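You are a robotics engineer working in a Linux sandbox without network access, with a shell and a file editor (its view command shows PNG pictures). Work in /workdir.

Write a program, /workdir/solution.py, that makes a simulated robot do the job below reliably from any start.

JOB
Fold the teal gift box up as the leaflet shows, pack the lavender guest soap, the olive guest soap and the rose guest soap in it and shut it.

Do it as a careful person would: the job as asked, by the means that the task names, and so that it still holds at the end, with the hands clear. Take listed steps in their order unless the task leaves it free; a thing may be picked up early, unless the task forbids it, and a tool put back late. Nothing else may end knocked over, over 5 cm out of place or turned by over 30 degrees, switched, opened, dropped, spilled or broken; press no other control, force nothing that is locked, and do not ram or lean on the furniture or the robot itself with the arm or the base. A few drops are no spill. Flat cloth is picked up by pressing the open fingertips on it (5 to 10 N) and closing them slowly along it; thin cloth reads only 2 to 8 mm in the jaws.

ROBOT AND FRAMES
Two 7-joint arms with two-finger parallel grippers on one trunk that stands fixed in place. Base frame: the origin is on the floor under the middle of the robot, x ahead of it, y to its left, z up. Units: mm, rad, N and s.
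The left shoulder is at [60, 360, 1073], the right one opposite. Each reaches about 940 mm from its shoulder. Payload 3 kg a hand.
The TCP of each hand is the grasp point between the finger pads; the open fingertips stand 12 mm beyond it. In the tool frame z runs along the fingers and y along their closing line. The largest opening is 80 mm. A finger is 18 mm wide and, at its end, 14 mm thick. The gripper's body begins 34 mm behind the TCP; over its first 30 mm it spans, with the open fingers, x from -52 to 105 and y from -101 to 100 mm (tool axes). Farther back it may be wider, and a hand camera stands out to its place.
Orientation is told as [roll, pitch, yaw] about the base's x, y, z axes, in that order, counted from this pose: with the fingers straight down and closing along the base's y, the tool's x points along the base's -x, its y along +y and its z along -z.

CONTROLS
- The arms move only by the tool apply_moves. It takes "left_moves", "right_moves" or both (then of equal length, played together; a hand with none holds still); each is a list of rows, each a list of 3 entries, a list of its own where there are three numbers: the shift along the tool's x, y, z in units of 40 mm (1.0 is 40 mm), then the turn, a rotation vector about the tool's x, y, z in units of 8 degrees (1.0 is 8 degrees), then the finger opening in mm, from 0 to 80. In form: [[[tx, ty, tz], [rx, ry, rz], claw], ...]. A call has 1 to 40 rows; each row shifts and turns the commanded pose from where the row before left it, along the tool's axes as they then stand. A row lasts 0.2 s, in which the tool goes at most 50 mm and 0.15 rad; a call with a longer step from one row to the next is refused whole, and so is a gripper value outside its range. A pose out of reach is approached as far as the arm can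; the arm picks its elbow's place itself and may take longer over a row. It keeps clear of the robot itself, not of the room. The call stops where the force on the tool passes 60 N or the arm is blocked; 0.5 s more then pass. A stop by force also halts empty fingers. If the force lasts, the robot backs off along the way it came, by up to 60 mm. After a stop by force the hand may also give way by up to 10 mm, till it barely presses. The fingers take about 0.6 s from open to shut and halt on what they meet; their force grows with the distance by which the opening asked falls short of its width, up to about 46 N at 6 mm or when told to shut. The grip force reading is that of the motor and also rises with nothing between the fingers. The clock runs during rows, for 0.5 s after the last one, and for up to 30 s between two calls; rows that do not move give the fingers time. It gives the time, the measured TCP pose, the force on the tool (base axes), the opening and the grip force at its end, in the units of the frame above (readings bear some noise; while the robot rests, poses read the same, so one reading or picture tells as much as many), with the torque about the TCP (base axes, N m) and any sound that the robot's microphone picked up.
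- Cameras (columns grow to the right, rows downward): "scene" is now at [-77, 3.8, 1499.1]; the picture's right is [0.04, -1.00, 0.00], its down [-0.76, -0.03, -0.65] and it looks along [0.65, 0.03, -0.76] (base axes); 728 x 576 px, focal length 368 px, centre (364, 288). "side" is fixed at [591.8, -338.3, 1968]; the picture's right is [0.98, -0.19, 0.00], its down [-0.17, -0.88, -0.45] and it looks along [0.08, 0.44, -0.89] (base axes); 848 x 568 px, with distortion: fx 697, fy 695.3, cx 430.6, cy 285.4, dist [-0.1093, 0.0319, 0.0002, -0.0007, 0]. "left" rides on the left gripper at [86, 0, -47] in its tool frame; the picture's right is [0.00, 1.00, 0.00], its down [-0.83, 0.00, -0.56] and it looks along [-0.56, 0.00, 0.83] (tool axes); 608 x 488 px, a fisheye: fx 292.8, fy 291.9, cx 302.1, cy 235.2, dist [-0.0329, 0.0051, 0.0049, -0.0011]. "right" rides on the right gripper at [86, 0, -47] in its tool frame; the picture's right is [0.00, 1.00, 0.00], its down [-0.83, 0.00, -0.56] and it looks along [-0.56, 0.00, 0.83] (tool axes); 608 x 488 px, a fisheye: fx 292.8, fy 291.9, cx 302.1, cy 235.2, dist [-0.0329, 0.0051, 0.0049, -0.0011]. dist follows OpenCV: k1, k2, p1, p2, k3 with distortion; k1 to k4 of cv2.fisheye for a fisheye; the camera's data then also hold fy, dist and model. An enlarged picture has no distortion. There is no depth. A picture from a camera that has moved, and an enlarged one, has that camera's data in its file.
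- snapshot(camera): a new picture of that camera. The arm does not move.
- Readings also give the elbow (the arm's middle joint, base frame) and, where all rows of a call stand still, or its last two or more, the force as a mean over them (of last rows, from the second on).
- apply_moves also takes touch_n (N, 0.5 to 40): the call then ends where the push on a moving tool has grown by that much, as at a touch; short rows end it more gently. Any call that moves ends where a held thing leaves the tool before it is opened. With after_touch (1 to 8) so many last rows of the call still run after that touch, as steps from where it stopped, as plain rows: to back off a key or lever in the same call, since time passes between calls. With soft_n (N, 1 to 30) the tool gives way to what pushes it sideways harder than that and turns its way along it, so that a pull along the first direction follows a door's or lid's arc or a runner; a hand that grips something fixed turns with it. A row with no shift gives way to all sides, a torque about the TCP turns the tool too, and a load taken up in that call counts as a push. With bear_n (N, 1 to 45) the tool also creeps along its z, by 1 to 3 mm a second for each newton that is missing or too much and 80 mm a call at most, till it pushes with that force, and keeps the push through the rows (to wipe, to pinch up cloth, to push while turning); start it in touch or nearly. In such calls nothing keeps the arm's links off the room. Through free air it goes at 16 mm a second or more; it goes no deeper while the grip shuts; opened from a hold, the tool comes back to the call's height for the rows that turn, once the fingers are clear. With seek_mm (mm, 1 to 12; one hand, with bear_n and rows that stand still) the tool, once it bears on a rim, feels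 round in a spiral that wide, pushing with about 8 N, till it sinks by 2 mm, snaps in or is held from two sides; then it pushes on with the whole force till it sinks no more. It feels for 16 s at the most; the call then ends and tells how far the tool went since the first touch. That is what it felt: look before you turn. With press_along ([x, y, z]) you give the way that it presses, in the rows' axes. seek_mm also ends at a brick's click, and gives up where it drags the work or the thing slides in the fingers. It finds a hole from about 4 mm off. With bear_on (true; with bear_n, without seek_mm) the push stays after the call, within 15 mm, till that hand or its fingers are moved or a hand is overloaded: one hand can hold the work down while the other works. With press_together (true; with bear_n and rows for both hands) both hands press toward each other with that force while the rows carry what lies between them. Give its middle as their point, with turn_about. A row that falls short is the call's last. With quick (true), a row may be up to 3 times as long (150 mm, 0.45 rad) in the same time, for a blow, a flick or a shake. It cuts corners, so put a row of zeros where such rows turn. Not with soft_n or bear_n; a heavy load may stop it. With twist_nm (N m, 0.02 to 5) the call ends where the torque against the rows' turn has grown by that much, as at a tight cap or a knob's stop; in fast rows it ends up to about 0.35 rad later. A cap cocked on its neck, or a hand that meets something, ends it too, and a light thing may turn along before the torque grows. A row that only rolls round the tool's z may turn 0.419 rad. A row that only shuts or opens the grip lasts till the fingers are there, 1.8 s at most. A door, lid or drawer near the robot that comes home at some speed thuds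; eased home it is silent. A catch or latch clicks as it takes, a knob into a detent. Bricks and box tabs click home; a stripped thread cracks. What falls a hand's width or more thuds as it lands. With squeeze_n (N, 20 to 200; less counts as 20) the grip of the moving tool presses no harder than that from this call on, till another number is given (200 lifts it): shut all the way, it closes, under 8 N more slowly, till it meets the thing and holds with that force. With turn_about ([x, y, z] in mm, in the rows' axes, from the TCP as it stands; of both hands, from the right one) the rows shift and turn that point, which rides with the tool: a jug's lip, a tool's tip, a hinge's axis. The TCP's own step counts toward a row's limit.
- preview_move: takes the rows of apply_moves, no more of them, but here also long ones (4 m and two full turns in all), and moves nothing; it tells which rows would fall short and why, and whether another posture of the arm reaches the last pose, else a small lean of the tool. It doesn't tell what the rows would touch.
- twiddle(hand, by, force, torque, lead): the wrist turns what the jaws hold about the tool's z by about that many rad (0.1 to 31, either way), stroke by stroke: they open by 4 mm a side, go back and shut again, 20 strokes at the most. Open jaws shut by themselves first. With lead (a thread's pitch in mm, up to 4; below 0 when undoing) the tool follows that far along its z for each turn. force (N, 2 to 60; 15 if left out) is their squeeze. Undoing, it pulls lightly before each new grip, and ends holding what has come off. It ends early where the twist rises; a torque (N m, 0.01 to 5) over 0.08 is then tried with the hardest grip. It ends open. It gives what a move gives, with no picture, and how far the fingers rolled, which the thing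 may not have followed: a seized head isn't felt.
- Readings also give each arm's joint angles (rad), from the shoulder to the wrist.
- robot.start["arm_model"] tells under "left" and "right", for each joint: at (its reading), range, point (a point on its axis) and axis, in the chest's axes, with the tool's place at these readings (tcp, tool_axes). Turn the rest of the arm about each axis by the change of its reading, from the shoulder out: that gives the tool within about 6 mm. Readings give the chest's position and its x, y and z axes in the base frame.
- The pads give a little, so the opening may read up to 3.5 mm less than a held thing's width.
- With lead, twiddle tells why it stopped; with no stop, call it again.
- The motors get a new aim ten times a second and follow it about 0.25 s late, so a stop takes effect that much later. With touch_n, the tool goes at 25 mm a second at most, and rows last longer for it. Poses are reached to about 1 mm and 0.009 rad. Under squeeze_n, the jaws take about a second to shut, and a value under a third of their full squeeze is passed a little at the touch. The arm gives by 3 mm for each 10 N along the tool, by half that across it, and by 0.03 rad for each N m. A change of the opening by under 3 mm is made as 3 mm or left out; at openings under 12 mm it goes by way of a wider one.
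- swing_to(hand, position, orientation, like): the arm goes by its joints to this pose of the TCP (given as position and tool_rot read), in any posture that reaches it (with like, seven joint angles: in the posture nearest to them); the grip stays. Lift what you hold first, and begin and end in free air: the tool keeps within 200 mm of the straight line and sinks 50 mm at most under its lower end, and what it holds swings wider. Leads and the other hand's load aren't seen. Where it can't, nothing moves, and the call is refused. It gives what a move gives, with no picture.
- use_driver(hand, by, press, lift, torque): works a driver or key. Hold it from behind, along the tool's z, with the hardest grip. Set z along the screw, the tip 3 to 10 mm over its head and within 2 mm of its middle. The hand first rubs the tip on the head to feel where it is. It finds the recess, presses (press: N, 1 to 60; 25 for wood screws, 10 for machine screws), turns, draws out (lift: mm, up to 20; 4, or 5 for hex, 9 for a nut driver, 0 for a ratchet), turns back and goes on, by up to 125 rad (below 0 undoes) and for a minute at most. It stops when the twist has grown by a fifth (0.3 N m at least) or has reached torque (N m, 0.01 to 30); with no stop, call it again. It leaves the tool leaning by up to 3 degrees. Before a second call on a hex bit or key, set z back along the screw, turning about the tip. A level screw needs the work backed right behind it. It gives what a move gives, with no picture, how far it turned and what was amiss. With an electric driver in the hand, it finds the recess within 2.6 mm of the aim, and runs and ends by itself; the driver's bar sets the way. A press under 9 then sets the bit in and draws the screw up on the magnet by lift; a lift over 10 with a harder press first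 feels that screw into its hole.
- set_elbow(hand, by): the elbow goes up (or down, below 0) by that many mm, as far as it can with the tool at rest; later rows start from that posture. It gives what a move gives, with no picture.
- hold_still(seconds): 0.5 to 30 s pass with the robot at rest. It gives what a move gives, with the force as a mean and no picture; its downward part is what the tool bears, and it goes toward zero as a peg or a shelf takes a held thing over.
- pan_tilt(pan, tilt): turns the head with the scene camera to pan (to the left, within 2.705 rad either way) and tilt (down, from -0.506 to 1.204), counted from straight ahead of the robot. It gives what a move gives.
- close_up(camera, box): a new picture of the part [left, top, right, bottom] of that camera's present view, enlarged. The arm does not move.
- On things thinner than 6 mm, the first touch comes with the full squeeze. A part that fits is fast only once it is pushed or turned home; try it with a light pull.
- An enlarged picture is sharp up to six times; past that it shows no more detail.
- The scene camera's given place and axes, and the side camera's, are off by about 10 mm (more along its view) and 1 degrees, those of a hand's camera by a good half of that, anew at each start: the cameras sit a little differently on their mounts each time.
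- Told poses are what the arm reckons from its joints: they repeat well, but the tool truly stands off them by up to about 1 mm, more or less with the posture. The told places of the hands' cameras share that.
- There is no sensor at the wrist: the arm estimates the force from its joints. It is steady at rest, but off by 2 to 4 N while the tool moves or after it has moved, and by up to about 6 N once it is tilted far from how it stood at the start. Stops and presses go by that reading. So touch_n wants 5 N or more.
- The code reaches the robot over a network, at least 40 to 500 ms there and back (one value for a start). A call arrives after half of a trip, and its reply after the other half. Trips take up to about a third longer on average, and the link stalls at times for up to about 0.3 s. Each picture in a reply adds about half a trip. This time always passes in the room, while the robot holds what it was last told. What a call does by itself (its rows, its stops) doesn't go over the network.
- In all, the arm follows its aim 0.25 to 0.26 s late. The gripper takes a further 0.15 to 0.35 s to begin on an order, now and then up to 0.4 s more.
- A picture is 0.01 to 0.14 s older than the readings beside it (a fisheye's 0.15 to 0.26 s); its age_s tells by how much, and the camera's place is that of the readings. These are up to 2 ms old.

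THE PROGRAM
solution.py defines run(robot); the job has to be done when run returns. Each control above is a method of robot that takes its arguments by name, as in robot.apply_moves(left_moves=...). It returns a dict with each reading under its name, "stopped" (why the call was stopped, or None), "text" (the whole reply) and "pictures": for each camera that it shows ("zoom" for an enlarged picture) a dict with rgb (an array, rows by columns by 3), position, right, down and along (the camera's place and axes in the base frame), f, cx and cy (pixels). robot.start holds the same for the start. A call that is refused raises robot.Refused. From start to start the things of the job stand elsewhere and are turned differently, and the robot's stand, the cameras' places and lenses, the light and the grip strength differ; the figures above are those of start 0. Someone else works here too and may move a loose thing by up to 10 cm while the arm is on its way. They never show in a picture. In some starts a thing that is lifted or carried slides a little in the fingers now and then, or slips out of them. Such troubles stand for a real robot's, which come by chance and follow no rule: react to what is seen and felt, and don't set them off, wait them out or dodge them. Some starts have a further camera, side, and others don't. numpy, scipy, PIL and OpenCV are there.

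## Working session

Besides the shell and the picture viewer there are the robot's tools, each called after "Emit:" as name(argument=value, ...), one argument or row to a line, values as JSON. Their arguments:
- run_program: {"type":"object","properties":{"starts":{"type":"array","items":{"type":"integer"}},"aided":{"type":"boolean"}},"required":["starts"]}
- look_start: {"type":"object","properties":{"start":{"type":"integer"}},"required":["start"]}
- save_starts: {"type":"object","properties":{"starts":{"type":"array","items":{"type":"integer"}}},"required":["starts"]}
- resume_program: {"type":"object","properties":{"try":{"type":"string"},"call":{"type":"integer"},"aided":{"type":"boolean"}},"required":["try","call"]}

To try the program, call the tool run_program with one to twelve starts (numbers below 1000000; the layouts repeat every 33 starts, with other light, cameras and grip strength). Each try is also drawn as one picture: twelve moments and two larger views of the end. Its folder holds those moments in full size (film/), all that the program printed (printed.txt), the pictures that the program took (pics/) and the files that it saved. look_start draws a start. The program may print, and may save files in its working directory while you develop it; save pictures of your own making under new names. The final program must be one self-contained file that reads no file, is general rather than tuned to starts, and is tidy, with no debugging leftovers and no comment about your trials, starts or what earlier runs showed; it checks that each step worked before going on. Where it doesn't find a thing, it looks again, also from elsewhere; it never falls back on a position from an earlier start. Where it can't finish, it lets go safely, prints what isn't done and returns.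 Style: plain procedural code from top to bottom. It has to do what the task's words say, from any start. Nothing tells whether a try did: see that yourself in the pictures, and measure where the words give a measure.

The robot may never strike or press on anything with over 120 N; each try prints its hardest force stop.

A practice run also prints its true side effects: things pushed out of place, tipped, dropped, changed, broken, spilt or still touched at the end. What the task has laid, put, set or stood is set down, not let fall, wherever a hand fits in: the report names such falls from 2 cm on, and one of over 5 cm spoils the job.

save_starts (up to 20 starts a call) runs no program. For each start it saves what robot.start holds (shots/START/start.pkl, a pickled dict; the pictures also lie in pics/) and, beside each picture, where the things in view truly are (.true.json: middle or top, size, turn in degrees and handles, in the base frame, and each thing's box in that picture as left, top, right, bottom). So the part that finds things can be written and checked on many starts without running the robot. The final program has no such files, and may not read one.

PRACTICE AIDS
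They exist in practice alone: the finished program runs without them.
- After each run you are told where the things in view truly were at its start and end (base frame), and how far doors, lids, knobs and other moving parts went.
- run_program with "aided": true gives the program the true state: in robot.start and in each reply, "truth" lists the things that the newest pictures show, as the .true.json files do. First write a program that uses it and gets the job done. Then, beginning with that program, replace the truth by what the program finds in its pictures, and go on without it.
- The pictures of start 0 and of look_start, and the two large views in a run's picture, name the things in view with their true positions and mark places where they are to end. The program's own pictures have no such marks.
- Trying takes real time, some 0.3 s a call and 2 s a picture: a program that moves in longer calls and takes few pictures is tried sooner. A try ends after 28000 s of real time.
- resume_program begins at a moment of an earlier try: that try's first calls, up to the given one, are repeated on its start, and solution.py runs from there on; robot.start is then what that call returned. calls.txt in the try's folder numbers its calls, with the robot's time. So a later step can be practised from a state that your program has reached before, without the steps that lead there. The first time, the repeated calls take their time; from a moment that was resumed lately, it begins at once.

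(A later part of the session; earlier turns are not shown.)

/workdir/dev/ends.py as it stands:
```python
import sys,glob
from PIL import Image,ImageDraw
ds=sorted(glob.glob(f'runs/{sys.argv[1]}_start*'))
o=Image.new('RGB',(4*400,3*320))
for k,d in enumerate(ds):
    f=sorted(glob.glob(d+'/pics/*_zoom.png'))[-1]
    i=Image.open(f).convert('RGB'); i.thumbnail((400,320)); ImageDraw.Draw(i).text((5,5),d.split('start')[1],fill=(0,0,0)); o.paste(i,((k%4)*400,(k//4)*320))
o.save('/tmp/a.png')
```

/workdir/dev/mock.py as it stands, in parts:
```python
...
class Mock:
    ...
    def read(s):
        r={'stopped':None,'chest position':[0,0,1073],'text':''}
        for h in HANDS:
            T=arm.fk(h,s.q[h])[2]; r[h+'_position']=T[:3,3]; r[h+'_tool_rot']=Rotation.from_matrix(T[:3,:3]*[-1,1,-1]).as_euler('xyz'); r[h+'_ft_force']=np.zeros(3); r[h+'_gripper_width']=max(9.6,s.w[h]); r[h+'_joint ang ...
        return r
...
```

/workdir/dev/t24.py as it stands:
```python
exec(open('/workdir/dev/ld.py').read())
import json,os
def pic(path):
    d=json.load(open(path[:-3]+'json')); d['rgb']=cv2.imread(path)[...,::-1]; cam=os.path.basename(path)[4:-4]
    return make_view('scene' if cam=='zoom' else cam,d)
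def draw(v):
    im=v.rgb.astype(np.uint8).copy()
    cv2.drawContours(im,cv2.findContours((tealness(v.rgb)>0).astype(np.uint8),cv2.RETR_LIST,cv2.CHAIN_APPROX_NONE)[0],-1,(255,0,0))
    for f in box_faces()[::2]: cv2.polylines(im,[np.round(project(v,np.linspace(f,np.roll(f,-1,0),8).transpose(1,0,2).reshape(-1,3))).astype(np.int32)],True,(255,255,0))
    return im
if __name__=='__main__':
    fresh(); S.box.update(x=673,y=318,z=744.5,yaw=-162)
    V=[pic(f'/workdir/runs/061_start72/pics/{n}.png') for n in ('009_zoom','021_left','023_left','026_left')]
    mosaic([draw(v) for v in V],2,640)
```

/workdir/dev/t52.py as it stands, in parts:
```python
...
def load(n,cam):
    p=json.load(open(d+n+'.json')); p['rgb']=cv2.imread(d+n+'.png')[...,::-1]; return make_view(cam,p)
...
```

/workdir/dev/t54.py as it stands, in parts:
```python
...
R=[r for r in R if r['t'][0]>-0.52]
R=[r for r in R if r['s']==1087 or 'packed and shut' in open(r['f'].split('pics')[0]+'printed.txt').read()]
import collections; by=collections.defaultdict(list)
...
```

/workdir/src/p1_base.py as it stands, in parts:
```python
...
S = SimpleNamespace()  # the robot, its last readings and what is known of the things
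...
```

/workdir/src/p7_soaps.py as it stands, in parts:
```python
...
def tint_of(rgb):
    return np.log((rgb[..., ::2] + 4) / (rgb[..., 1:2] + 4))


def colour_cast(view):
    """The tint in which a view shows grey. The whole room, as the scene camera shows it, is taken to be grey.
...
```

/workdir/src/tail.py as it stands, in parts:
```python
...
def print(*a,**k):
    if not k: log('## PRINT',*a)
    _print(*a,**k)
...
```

```bash
cd /workdir && sed -i "s/^R=\[r for r in R if r\['s'\]==1087 or/R=[r for r in R if r['t'][0]>-0.52]\nR=[r for r in R if r['s']==1087 or/" dev/t54.py && python dev/t54.py
```

```text
305
scene centred [0.08 0.16 0.26 0.54] as is [0.09 0.15 0.24 0.55] [0.15 0.3 ] [-0.26 -0.25] [0.33 0.14] [(76, 'l'), (77, 'l'), (66, 'l'), (1000, 'r')]
now centred [0.05 0.1  0.18 0.5 ] as is [0.06 0.1  0.16 0.53] [0.16 0.28] [-0.27 -0.25] [0.33 0.13] [(76, 'l'), (77, 'l'), (66, 'l'), (1000, 'r')]
palm centred [0.07 0.18 0.72 0.87] as is [0.11 0.25 0.66 0.83] [0.09 0.36] [-0.34 -0.17] [0.27 0.2 ] [(751, 'r'), (751, 'o'), (76, 'l'), (24, 'l')]
palm+scene centred [0.07 0.12 0.4  0.62] as is [0.08 0.15 0.38 0.59] [0.13 0.34] [-0.3  -0.21] [0.3  0.18] [(76, 'l'), (751, 'r'), (751, 'o'), (66, 'l')]
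palm+now centred [0.05 0.11 0.38 0.6 ] as is [0.07 0.14 0.37 0.58] [0.13 0.33] [-0.3  -0.21] [0.3  0.17] [(76, 'l'), (751, 'r'), (751, 'o'), (66, 'l')]
none centred [0.07 0.13 0.21 0.46] as is [0.08 0.15 0.21 0.51] [0.19 0.27] [-0.25 -0.27] [0.35 0.11] [(76, 'l'), (77, 'l'), (66, 'l'), (1037, 'o')]
[ 0.69  0.01 -0.28 -0.7   1.24  0.13 -0.3   0.29] [0.02 0.05 0.07 0.09]
[ 0.59  0.09  0.2  -0.48  0.38  0.28 -0.23  0.15] [0.03 0.07 0.12 0.49]
[ 28.26  76.65 117.85 169.74 214.42]
```

```bash
cd /workdir && ls && cmp solution.py final_113.py && echo same && cat src/p7_soaps.py
```

```text
b.sh
dev
f.sh
final_091.py
final_099.py
final_110.py
final_113.py
l.sh
log.txt
pics
r.sh
rf.sh
runs
shots
solution.py
src
src_bak_045
src_bak_052
src_bak_055
src_bak_059
src_bak_060
src_bak_061
src_bak_062
src_bak_064
src_bak_072
src_bak_074
src_bak_078
src_bak_080
src_bak_090
src_bak_099
src_bak_103
src_bak_110
src_bak_113
start0
tools_truth.py
x.sh
same
# ---------------------------------------------------------------- the soaps

# Tints are the logarithms of red and of blue over green.
SOAPS = {"lavender": (0.15, 0.31), "olive": (-0.28, -0.25), "rose": (0.31, 0.13)}
LOOKALIKES = {"lavender": ["rose"], "olive": [], "rose": ["lavender"]}
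SURROUNDINGS = [(0.17, -0.25), (0.18, -0.5), (0, 0), (-0.67, 0), (-0.35, 0)]  # wood, grey things and the box
OVEREXPOSED = 248
SOAP_SIZES = [(60, 36, 21), (60, 21, 36)]
BOARD_THICKNESS = 10
BETWEEN_EARS = 30  # farther from the box's middle, opening fingers would wedge against a back ear


def in_box(point):
    return (abs(carried(np.linalg.inv(ground_frame()), point)[:2]) < (90, 52)).all()


def tint_of(rgb):
    return np.log((rgb[..., ::2] + 4) / (rgb[..., 1:2] + 4))


def colour_cast(view):
    """The tint in which a view shows grey. The whole room, as the scene camera shows it, is taken to be grey.

    The table tells how another camera differs from that one. Half of what it tells is put down to its gloss.
    """
    bare = MAP_CORNER + CELL * np.argwhere((S.inside > 30) & (S.room > 60))[::5, ::-1]
    bare = np.insert(bare.astype(float), 2, S.box["z"], -1)
    table = np.vstack([sample(each.rgb, project(each, bare)[None], 0) for each in (view, S.scene)])
    clear = ((table.min(-1) > 30) & (table.max(-1) < OVEREXPOSED) & (tealness(table) < 0)).all(0)
    differs = np.median(np.subtract(*tint_of(table[:, clear])), 0) if clear.any() else 0
    return np.median(tint_of(S.scene.rgb), (0, 1)) + differs / 2


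def own_colour(view, tint, name, usual):
    """A soap's tint in this very view if it lies where it was last seen, else the usual one."""
    if name in S.soaps:
        top = tint[silhouette(view, block_faces(S.soaps[name])[:1]) > 0]
        if len(top) and length(np.median(top, 0) - usual) < 0.2:
            return np.median(top, 0)
    return usual


def likeness(tint, colour, other_soaps):
    """Above zero where a tint is nearer to this colour than to those of the surroundings and these soaps."""
    others = SURROUNDINGS + [SOAPS[name] for name in other_soaps]
    return (np.min([length(tint - rival) for rival in others], 0) - length(tint - colour)).astype(np.float32)


def soaps_near(point, radius):
    return {name for name, soap in S.soaps.items() if length((middle_of(soap) - point)[:2]) < radius}


def soap_patches(view, name, shade):
    """The patches in a shade that may be this soap: the middle, the part in that shade, all of it and its field."""
    tint = tint_of(view.rgb) - colour_cast(view)
    glaring = (view.rgb[..., 0] > OVEREXPOSED) & (view.rgb[..., 2] > view.rgb[..., 1] - 6)
    tint[glaring, 0] = SOAPS["rose"][0]  # these places are redder than the camera can show
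    like = likeness(tint, own_colour(view, tint, name, SOAPS[shade]), SOAPS.keys() - {shade}) > 0
    count, labels, stats, centres = cv2.connectedComponentsWithStats(broad_parts(like & (view.rgb.max(-1) > 40), 5))
    for label in sorted({*range(1, count)} - {*labels[[0, -1]].flat, *labels[:, [0, -1]].flat}):
        middle = seen_at(view, centres[label], S.box["z"] + 20)
        pixel = scale(view, middle)
        if pixel > 1.5 or not 700 < stats[label, cv2.CC_STAT_AREA] * pixel ** 2 < 6000:
            continue
        if mapped(S.inside, middle[:2]) < -20 or soaps_near(middle, 27) & {*LOOKALIKES[name]}:
            continue
        # A soap's shaded sides can have another soap's colour, so only its neighbours' colours bound it.
        core = labels == label
        field = likeness(tint, np.median(tint[core], 0), soaps_near(middle, 65) - {name, shade})
        parts = cv2.connectedComponents(broad_parts((field > 0) | core, 5))[1]
        whole = parts == parts[core].max()
        if glaring[whole].mean() < 0.9:
            yield centres[label], core, whole, field


def fit_soap(view, centre, core, whole, field):
    """The soap that is most like a patch, after a score that is above zero where it is like enough."""
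    best = (0, None)
    packed = in_box(seen_at(view, centre, S.box["z"] + 20))
    ground = S.box["z"] + (CARD if packed else BOARD_THICKNESS)
    blue = np.median(tint_of(view.rgb[core])[:, 1])
    for size, yaw in product(SOAP_SIZES, range(0, 180, 45)):
        soap = dict(zip("xyz", seen_at(view, centre, ground + size[2] / 2)), yaw=yaw, size=size, blue=blue)
        height = [] if view.camera == "scene" else [(soap, "z", 3)]
        score = fit(view, field, partial(block_faces, soap), place_unknowns(soap) + height, 16)
        score += overlap(view, block_faces(soap), whole) - 0.05 * SOAP_SIZES.index(size)
        top = silhouette(view, block_faces(soap)[:1]) > 0
        if core[top].sum() > top.sum() / 2:
            best = best_of([best, (score - (1.0 if packed else 1.25), soap)])
    return best


def spot_soap(view, name):
    """The soap as a view shows it, or None. In glaring light it can have its lookalike's shade, but not its place."""
    for shade in [name] + LOOKALIKES[name]:
        _, soap = best_of([(0, None)] + [fit_soap(view, *patch) for patch in soap_patches(view, name, shade)])
        if soap:
            return soap
    return None


def soap_views(name):
    """Close views of the table, from where the soap was last seen outward, and then views from the hands."""
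    park(*HANDS)
    tiles = np.mgrid[450:1000:250, -750:800:250].reshape(2, -1).T
    tiles = tiles[mapped(S.inside, tiles) > -100]
    last = middle_of(S.soaps[name])[:2] if name in S.soaps else box_place()[:2]
    for tile in [last] + sorted(tiles, key=lambda tile: length(tile - last)):
        yield close_up(np.array([[*tile, S.box["z"]]]), 210)
    for beside_box in ((0, 0, 0), (150, -60, 0), (0, -150, 0)):
        yield view_from_above("right", carried(ground_frame(), beside_box), turn=90, height=200)
    yield from (view for view in views_of_the_table() if view.camera != "scene")


def find_soap(name):
    for view in soap_views(name):
        soap = spot_soap(view, name)
        if soap:
            S.soaps[name] = soap
            return middle_of(soap)
    raise Stuck(f"the {name} soap is not to be seen")


def map_soaps():
    """Adds the soaps to the map of the table, in which they may not stand out. The bluer lookalike is lavender."""
    taken = np.zeros(S.room.shape, np.uint8)
    for name in SOAPS:
        find_soap(name)
        outline = (block_faces(S.soaps[name])[0][:, :2] - MAP_CORNER) / CELL
        cv2.fillConvexPoly(taken, np.round(outline).astype(np.int32), 1)
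    S.room = np.minimum(S.room, distance_from(taken > 0) + 2 * CELL)
    if S.soaps["rose"]["blue"] > S.soaps["lavender"]["blue"]:
        S.soaps.update(rose=S.soaps["lavender"], lavender=S.soaps["rose"])
    park(*HANDS)


def arm_stretch(hand, pose):
    """The distance from the shoulder to the wrist."""
    out = carried(pose, (0, 0, -207)) - [*SHOULDER[hand], S.read["chest position"][2]]
    return np.hypot(out @ pose[:3, 2], length(out @ pose[:3, :2]) - 88)


def crowding(pose, opening, points):
    """How far these points reach into the hand or into a margin round it."""
    x, y, z = carried(np.linalg.inv(pose), points).T
    behind_tips = TIP[2] - z
    thickness = np.interp(behind_tips, [0, 34], [FINGER_THICKNESS, 25.5])
    fingers = [FINGER_HALF_WIDTH - abs(x), opening / 2 + thickness - abs(y), behind_tips]
    palm = [35 - abs(x), 102 - abs(y), behind_tips - 46]
    camera = [81 - abs(x - 29), 45 - abs(y), behind_tips - 46]
    return max(0, 4 + np.min([fingers, palm, camera], 1).max())


def choose_grasp(name, hands):
    """The grasp on a soap that keeps clearest of other things and is as upright as the arm's reach allows."""
    soap, grasps = S.soaps[name], []
    faces = box_faces() + [block_faces(S.soaps[other_name])[0] for other_name in S.soaps if other_name != name]
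    edges = np.vstack([np.linspace(face, np.roll(face, 1, 0), 20).reshape(-1, 3) for face in faces])
    edges = edges[np.argsort(length(edges - middle_of(soap)))[:1500]]
    places = {depth: free_place(name, depth / 2) for depth in soap["size"][:2]}
    for turn, lean, sideways, gap in product((-90, 90, 0, 180), range(-8, 41, 4), range(-12, 13, 4), (20, 9)):
        width, depth = soap["size"][:2] if turn % 180 else soap["size"][1::-1]
        height = max(8 - soap["size"][2] / 2, soap["size"][2] / 2 - 16) + abs(lean) / 12
        aside = places[depth] - np.clip(places[depth], -BETWEEN_EARS, BETWEEN_EARS)
        aside = np.clip(aside, 6 - depth / 2, depth / 2 - 6)
        pose, opening = spot((aside, 0, height), attitude(0, (-lean, sideways)), width + gap,
                             within=frame(middle_of(soap), (soap["yaw"] + turn) * UP))
        cost = abs(lean) + 2 * abs(sideways) + 12 * crowding(pose, opening, edges) - 2.5 * width - gap
        cost += 150 * S.blocked_grasps.count((name, width))
        for hand in hands:
            stretch, twist = arm_stretch(hand, pose), abs(wrist_turn(hand, pose))
            strain = 5 * max(0, stretch - 698) + 5 * max(0, twist - 150) + twist / 60 + stretch / 50
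            grasps.append(SimpleNamespace(cost=cost + strain, hand=hand, pose=pose, opening=opening, lean=lean,
                                          size=(depth, width, soap["size"][2])))
    return min(grasps, key=lambda grasp: grasp.cost)


def short_of(grasp, distance, opening=None):
    return grasp.pose @ frame((0, 0, -distance)), grasp.opening if opening is None else opening


def holds(grasp):
    width = S.read[grasp.hand + "_gripper_width"]
    return width > 17 and abs(width - grasp.size[1]) < 17


def take_soap(name):
    """Looks at the soap from close by and takes it."""
    for _ in range(4):
        grasp = choose_grasp(name, HANDS)
        park(other(grasp.hand))
        travel(grasp.hand, short_of(grasp, 90, 80), elbow_out=False)
        soap = spot_soap(snapshot(grasp.hand), name)
        if soap is None:
            break
        earlier, S.soaps[name] = grasp, soap
        grasp = choose_grasp(name, [grasp.hand])
        if length(grasp.pose[:3, 3] - earlier.pose[:3, 3]) > 25:
            continue
        travel(grasp.hand, short_of(grasp, 70), 70)
        go(grasp.hand, short_of(grasp, 45))
        if not move(grasp.hand, short_of(grasp, 0), step=5, touch_n=8):
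            move(grasp.hand, shifted(grasp.hand, 2 * UP))
            if length(tool(grasp.hand)[:3, 3] - grasp.pose[:3, 3]) > 8:
                S.blocked_grasps.append((name, grasp.size[1]))
                raise Stuck(f"the fingers did not get down beside the {name} soap")
        grip(grasp.hand, 0)
        if not holds(grasp):
            raise Stuck(f"the fingers did not get the {name} soap")
        grasp.middle = carried(np.linalg.inv(tool(grasp.hand)), middle_of(soap)) * [1, 0, 1]
        return grasp
    raise Stuck(f"the {name} soap is not where it was seen")


def free_place(name, half_width):
    """The x in the box at which a soap keeps clear of the other soaps, and of the sides where the wings go."""
    places = np.arange(half_width - 80, 81 - half_width)
    gaps = [np.full(len(places), 6)]
    for other_name, soap in S.soaps.items():
        if other_name != name and in_box(middle_of(soap)):
            x = carried(np.linalg.inv(ground_frame()), block_faces(soap)[0])[:, 0]
            gaps.append(np.maximum(x.min() - places, places - x.max()) - half_width)
    return places[np.argmax(np.min(gaps, 0) - np.maximum(abs(places) - 42, 0) / 5 + places / 100)]


def lay_soap(name, grasp):
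    """Carries the held soap low over the front wall and sets it down in the box."""
    def over(heading, height):
        return spot((x, 7, height), attitude(heading), 0, grasp.middle)

    # A soap that was taken at a slant comes down on one edge and settles away from the camera.
    hand, lean, (half_width, _, half_height) = grasp.hand, grasp.lean, np.array(grasp.size) / 2
    x = free_place(name, half_width) - half_width * (1 - cos(lean)) * np.sign(lean) - half_height * sin(lean)
    hang = half_height * cos(lean) + half_width * abs(sin(lean))
    low = RIM + hang + 10
    go(hand, (tool(hand) @ frame((0, 0, -30)), 0), step=10)
    behind_box = where(hand)[1] > 30
    travel(hand, over(heading_of(tool(hand)[:3, 0]) - S.box["yaw"], low), None if behind_box else low)
    travel(hand, over(180, low), RIM)
    if not holds(grasp):
        raise Stuck(f"the {name} soap slipped out of the fingers")
    move(hand, over(180, CARD + hang - 1), step=4, touch_n=10)
    if not holds(grasp) or where(hand, grasp.middle)[2] > hang + 30:
        raise Stuck(f"the {name} soap was not set down in the box")
    if box_has_moved():
        raise Stuck("the box is no longer where it was seen")
    S.soaps[name].update(zip("xyz", carried(tool(hand), grasp.middle)), yaw=S.box["yaw"] + 90)
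    width = S.read[hand + "_gripper_width"]
    grip(hand, min(80, width + 6))
    move(hand, shifted(hand, 20 * UP), step=5)
    if grip(hand, width - 14) > width - 8:
        raise Stuck("the box came up with the fingers")
    rise(hand, 85)


def pack_soap(name):
    """Lays a soap in the box. One that has fallen in is taken up once more to be set in its place."""
    for other_name in sorted(SOAPS.keys() - {name}):
        find_soap(other_name)
    if in_box(find_soap(name)):
        if name in S.settled:
            return
        S.settled.add(name)
    grasp = take_soap(name)
    try:
        lay_soap(name, grasp)
    except Stuck:
        grip(grasp.hand, S.opening[grasp.hand])
        if holds(grasp):
            travel(grasp.hand, short_of(grasp, 90, 0))
            move(grasp.hand, short_of(grasp, 0, 0), step=5, touch_n=8)
        raise
    S.settled.add(name)
    look()
    if not in_box(find_soap(name)):
        raise Stuck(f"the {name} soap is not in the box")


def check_soaps():
    for name in SOAPS:
        pack_soap(name)
```

```bash
cd /workdir && python dev/ends.py 114 && cat dev/t52.py && cat dev/t36.py && cat dev/t53.py dev/t54.py
```

```text
import sys,json,pickle,glob,re
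sys.path.insert(0,'.')
exec(''.join(open(f).read() for f in sorted(glob.glob('src/p*.py'))))
np.set_printoptions(suppress=True,precision=2,linewidth=200)
d='runs/114_start1087/pics/'
def load(n,cam):
    p=json.load(open(d+n+'.json')); p['rgb']=cv2.imread(d+n+'.png')[...,::-1]; return make_view(cam,p)
n=int(re.search(r'## done 17 \w+ (\d+)',open('runs/107_start1054/log.txt').read())[1])
vars(S).update(pickle.load(open(f'runs/107_start1054/state{n:03d}.pkl','rb')))
S.scene=load('008_scene','scene'); S.mount={k:np.zeros(6) for k in S.mount}
ims=[]
for n in ['505_right','523_right','536_right','550_right']:
    v=load(n,'right'); cast=colour_cast(v); tint=tint_of(v.rgb)-cast
    own=own_colour(v,tint,'rose',SOAPS['rose'])
    print(n,'cast',cast,'own',own,'soap',tint[185,305],'board',tint[290,310],tint[240,300],tint[160,230],'table',tint[100,300],'palm',tint[440,300])
    s=spot_soap(v,'rose'); print(s)
    like=likeness(tint,own,{'olive','lavender'})>0
    im=v.rgb.copy(); im[like]=im[like]/2+[0,0,120]
    for c,core,whole,f in soap_patches(v,'rose','rose'): im[whole&~core]=[0,255,0]
    ims.append(im[60:400,120:500])
cv2.imwrite('/tmp/a.png',np.hstack(ims)[...,::-1])
exec(open('/workdir/dev/t33.py').read().split("\nif __name")[0])
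import collections; C=collections.Counter(); E=collections.defaultdict(list)
gain=float(sys.argv[1]); ims=[]
for s,truth,V in extremes():
    S.scene.rgb=np.minimum(255,S.scene.rgb*gain); seen=collections.Counter(); B={}
    for tag,v in V:
        if s==433 and tag in('olive','rose'): continue
        v.rgb=np.minimum(255,v.rgb*gain)
        for n in SOAPS:
            t=truth[n]; p=project(v,np.vstack(block_faces(t))); inview=(p>3).all() and (p+3<v.rgb.shape[1::-1]).all() and np.median(v.rgb[silhouette(v,block_faces(t))>0])>20
            if tag in SOAPS and tag!=n: continue
            seen[tag,n,inview]+=1
            if inview and seen[tag,n,inview]>2: continue
            S.soaps={m:{**truth[m],'x':truth[m]['x']+3} for m in SOAPS} if tag in SOAPS or seen[tag,n,inview]==2 else {m:truth[m] for m in SOAPS if m!=n}
            r=spot_soap(v,n); kind=tag if tag not in SOAPS else 'near'
            bad=None
            if r and tag=='tile': B[n]=round(float(r['blue']),2)
            if r and length(middle_of(r)-middle_of(t))>30: bad='FALSE'
            elif inview and not r: bad='none'
            elif inview:
                e=middle_of(r)-middle_of(t); E[kind].append([length(e[:2]),abs(e[2]),abs(wrap(r['yaw']-t['yaw'],180))])
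                if r['size'][1]!=36 or length(e)>(8 if kind in('tile','near') else 20): bad=f'off {e} {r["size"]}'
            if bad:
                print(bad,s,tag,n,bool(S.soaps),r and middle_of(r))
                im=v.rgb.astype(np.uint8).copy(); m=(likeness(tint_of(v.rgb)-colour_cast(v),SOAPS[n],SOAPS.keys()-{n})>0)&(v.rgb.max(-1)>40)
                cv2.drawContours(im,cv2.findContours(broad_parts(m,5),cv2.RETR_LIST,cv2.CHAIN_APPROX_NONE)[0],-1,(255,255,0))
                if r:
                    for f in block_faces(r): cv2.polylines(im,[np.round(project(v,f)).astype(np.int32)],True,(255,0,0))
                cv2.putText(im,f'{s} {tag} {n} {bad[:5]}',(10,40),0,1.1,(0,0,255),2); ims.append(im)
    print(s,B)
for k in E: print(k,len(E[k]),np.mean(E[k],0),np.max(E[k],0))
if ims: mosaic(ims[:20],4,420,f'/workdir/pics/a{sys.argv[1]}.png')
# features of the hand views over soaps in all whole runs (by the picture alone)
import sys,json,pickle,glob,re,os
exec(''.join(open(f).read() for f in sorted(glob.glob('src/p*.py'))))
rows=[]
def rd(f): return cv2.GaussianBlur(cv2.imread(f)[...,::-1].astype(np.float32),(0,0),0.8)
seen=set()
for d in sorted(glob.glob('runs/*_start*'))[::-1]:
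    s=int(d.split('start')[1]); fs=sorted(glob.glob(d+'/pics/*.png'))
    sc=[f for f in fs if f.endswith('_scene.png') and '/000_' not in f]
    if s in seen or not sc or not os.path.exists(d+'/pics/000_scene.png') or int(d[5:8])<60: continue
    hv=[f for f in fs if re.search(r'_(left|right).png',f) and int(os.path.basename(f)[:3])>380]
    if len(hv)<3: continue
    seen.add(s); m=np.median(tint_of(rd(sc[0])),(0,1))
    for f in hv:
        im=rd(f); t=tint_of(im); z=rd(fs[fs.index(f)-1]); tz=tint_of(z)
        top=t[190:225,280:335].reshape(-1,2); h,w=z.shape[:2]
        ok=(im.min(-1)>30)&(im.max(-1)<248)&(tealness(im)<0)
        okz=(z.min(-1)>30)&(z.max(-1)<248)&(tealness(z)<0)
        tab=np.zeros(ok.shape,bool); tab[40:290,100:510]=1; tab[120:290,200:410]=0
        rows.append(dict(s=s,f=f,t=np.median(top,0),spread=np.percentile(length(top-np.median(top,0)),80),hi=np.median(im[190:225,280:335,0]),m=m,palm=np.median(t[435:475,230:380],(0,1)),pv=np.median(im[435:475,230:380]),th=np.median(t[tab&ok],0),ts=np.median(tz[okz],0),hm=np.median(t[ok],0)))
pickle.dump(rows,open('/tmp/rows.pkl','wb')); print(len(rows),len(seen))
import pickle,numpy as np
np.set_printoptions(suppress=True,precision=2,linewidth=200)
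U={"lavender": (0.15, 0.31), "olive": (-0.28, -0.25), "rose": (0.31, 0.13)}
R=pickle.load(open('/tmp/rows.pkl','rb'))
R=[r for r in R if r['t'][0]>-0.52]
R=[r for r in R if r['s']==1087 or 'packed and shut' in open(r['f'].split('pics')[0]+'printed.txt').read()]
import collections; by=collections.defaultdict(list)
for r in R: by[r['s']].append(r)
Q=[]
for s,l in by.items():
    if len(l)==3:
        for r,n in zip(l,U): r['n']=n
    elif s==1087:
        for r,n in zip(l,['lavender','olive','olive','rose']): r['n']=n
    else: l[0]['n']='lavender'; l[-1]['n']='rose' if s not in(1009,) else 'olive'
    Q+=[r for r in l if 'n' in r and r['spread']<0.15 and r['hi']<246]
print(len(Q))
def rep(tag,f):
    e=np.array([r['t']-f(r) for r in Q]); 
    mu={n:np.median([x for x,r in zip(e,Q) if r['n']==n],0) for n in U}
    d=np.linalg.norm([x-mu[r['n']] for x,r in zip(e,Q)],axis=1); d0=np.linalg.norm([x-U[r['n']] for x,r in zip(e,Q)],axis=1)
    print(tag,'centred',np.percentile(d,[50,90,99,100]),'as is',np.percentile(d0,[50,90,99,100]),*mu.values(),[(Q[k]['s'],Q[k]['n'][0]) for k in np.argsort(-d)[:4]])
rep('scene',lambda r:r['m'])
rep('now',lambda r:r['m']+(r['th']-r['ts'])/2)
rep('palm',lambda r:r['palm'])
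rep('palm+scene',lambda r:(r['palm']+r['m'])/2)
rep('palm+now',lambda r:(r['palm']+r['m']+(r['th']-r['ts'])/2)/2)
rep('none',lambda r:0)
for c in (0,1):
    A=np.array([[r[k][c] for k in('m','palm','th','ts','hm')]+[r['n']==n for n in U] for r in Q],float); b=np.array([r['t'][c] for r in Q])
    x=np.linalg.lstsq(A,b,rcond=None)[0]; print(x,np.percentile(abs(A@x-b),[50,90,99,100]))
print(np.percentile([r['pv'] for r in Q],[0,5,50,95,100]))
```

View /tmp/a.png

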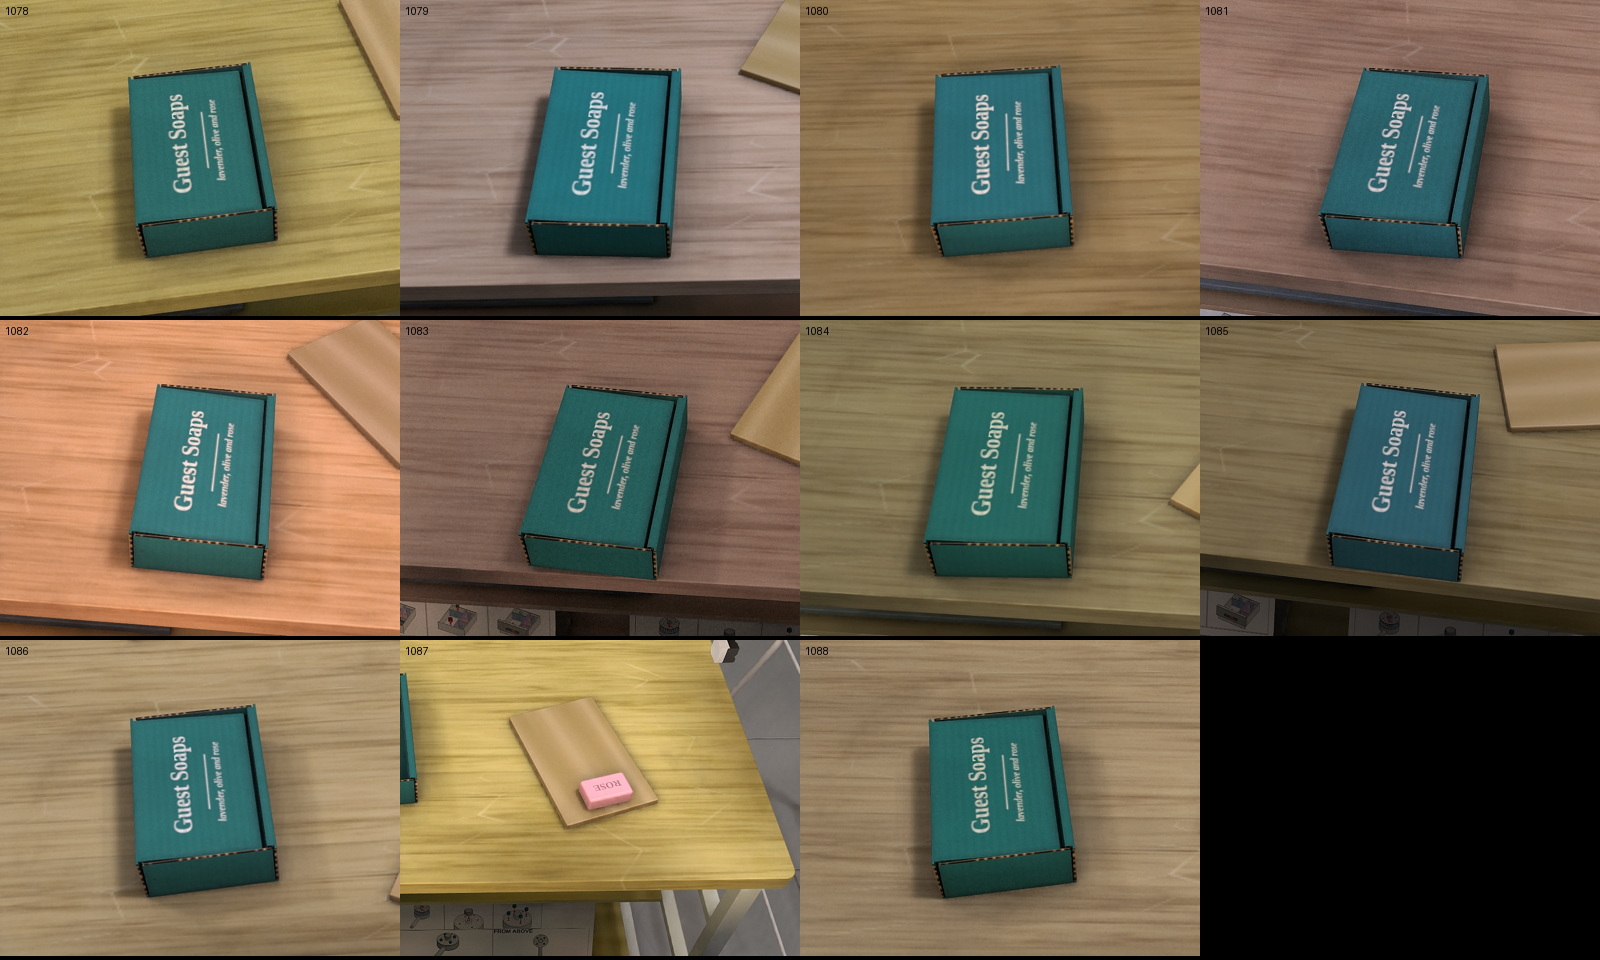

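```bash
cd /workdir && cp /tmp/a.png /tmp/ends114.png && python dev/t52.py && cp /tmp/a.png /tmp/b.png; cp /tmp/ends114.png /tmp/a.png; cat runs/114_start1087/printed.txt; ls runs/114_start1087/pics | tail -50 | tr '\n' ' '
```

```text
505_right cast [0.08 0.16] own (0.31, 0.13) soap [ 0.33 -0.1 ] board [ 0.19 -0.5 ] [ 0.23 -0.52] [ 0.16 -0.42] table [ 0.15 -0.6 ] palm [ 0.09 -0.25]
None
523_right cast [0.08 0.16] own (0.31, 0.13) soap [ 0.33 -0.09] board [ 0.18 -0.51] [ 0.23 -0.51] [ 0.16 -0.42] table [ 0.15 -0.59] palm [ 0.1  -0.25]
None
536_right cast [0.08 0.16] own (0.31, 0.13) soap [ 0.33 -0.1 ] board [ 0.18 -0.51] [ 0.23 -0.51] [ 0.16 -0.42] table [ 0.15 -0.59] palm [ 0.1  -0.25]
None
550_right cast [0.08 0.16] own (0.31, 0.13) soap [ 0.33 -0.1 ] board [ 0.19 -0.51] [ 0.23 -0.51] [ 0.16 -0.42] table [ 0.15 -0.59] palm [ 0.1  -0.25]
None
pack_soap: the fingers did not get down beside the olive soap
pack_soap: the fingers did not get the rose soap
pack_soap: the rose soap is not where it was seen
pack_soap: the rose soap is not where it was seen
pack_soap: the fingers did not get the rose soap
pack_soap: the rose soap is not where it was seen
pack_soap: the rose soap is not where it was seen
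Not done: packing the rose soap, checking that all soaps are in, shutting the lid
516_zoom.json 516_zoom.png 517_zoom.json 517_zoom.png 518_zoom.json 518_zoom.png 519_zoom.json 519_zoom.png 523_right.json 523_right.png 529_zoom.json 529_zoom.png 530_zoom.json 530_zoom.png 531_zoom.json 531_zoom.png 532_zoom.json 532_zoom.png 536_right.json 536_right.png 543_zoom.json 543_zoom.png 544_zoom.json 544_zoom.png 545_zoom.json 545_zoom.png 546_zoom.json 546_zoom.png 550_right.json 550_right.png 561_zoom.json 561_zoom.png 562_zoom.json 562_zoom.png 563_zoom.json 563_zoom.png 564_zoom.json 564_zoom.png 568_right.json 568_right.png 574_zoom.json 574_zoom.png 575_zoom.json 575_zoom.png 576_zoom.json 576_zoom.png 577_zoom.json 577_zoom.png 582_right.json 582_right.png [ WARN:0@1.578] global loadsave.cpp:1063 imwrite_ Unsupported depth image for selected encoder is fallbacked to CV_8U.
```

```bash
cd /workdir && cat > dev/t55.py <<'E'
exec(open('dev/t52.py').read().split("ims=[]")[0])
v=load('505_right','right')
print('scene median',np.median(tint_of(S.scene.rgb),(0,1)))
print('cast',colour_cast(v))
a=cv2.imread(d+'008_scene.png'); b=cv2.imread(d+'505_right.png'); c=cv2.imread(d+'519_zoom.png')
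H=480
cv2.imwrite('/tmp/a.png',np.hstack([cv2.resize(x,(int(x.shape[1]*H/x.shape[0]),H)) for x in (a,b,c)]))
E
python dev/t55.py; cat dev/t33.py
```

```text
scene median [ 0.06 -0.04]
cast [0.08 0.16]
exec(open('/workdir/dev/t24.py').read().split("\nif __name")[0])
raw=lambda c: np.log((c[..., ::2] + 4) / (c[..., 1:2] + 4))
def extremes():
    for d in sorted(glob.glob('/workdir/runs/07[12]_*')):
        s=int(d.split('start')[1]); vars(S).update(pickle.load(open(sorted(glob.glob(d+'/state*'))[-1],'rb'))); S.scene.rgb=S.scene.rgb.astype(np.float32)+.5
        T={}
        for k in (s,s%33,s%33+33):
          for f in glob.glob(f'/workdir/shots/{k}/pics/*.true.json'):
            t=json.load(open(f))
            for t in (t if isinstance(t,list) else t['things']): T.setdefault(t['name'],t)
        truth={n:dict(zip('xy',T[n+' guest soap']['centre']),z=S.box['z']+20.5,yaw=T[n+' guest soap']['yaw'],size=SOAP_SIZES[0]) for n in SOAPS}
        if os.path.exists(d+'/views.pkl'):
            V=pickle.load(open(d+'/views.pkl','rb'))
            for _,v in V: v.rgb=v.rgb.astype(np.float32)
        else:
            P=sorted(glob.glob(d+'/pics/*.png')); R=[p for p in P if 'right' in p][1:6]
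            V=[('tile',pic(p)) for p in P if 'zoom' in p and p<R[0]][2:]+list(zip(['high','box',*SOAPS],map(pic,R)))
            fit_box(V[-4][1], mount_unknowns("right"), 30)
        yield s,truth,V
if __name__=='__main__':
    np.set_printoptions(precision=2); ims=[]
    for s,truth,V in extremes():
        tile=min((v for t,v in V if t=='tile'),key=lambda v:length(project(v,middle_of(truth['olive']))-np.array(v.rgb.shape[1::-1])/2))
        hv=dict(V)['rose']
        p=project(tile,middle_of(truth['olive'])).astype(int); ims+=[cv2.getRectSubPix(tile.rgb.astype(np.uint8),(400,320),p.astype(float)),hv.rgb.astype(np.uint8)]
        o=[s,'room',np.median(raw(S.scene.rgb),(0,1))]
        for cam in 'sh':
            o+=['|']
            for n in ('lavender','rose'):
                v=tile if cam=='s' else dict(V)[n]
                m=cv2.erode(silhouette(v,block_faces(truth[n])[:1]),np.ones((5,5)))>0; c=np.median(v.rgb[m],0); o+=[raw(c),int(c.max())]
            o+=['T',tints(v)[1]]
        print(*o)
    mosaic(ims,6,300)
```

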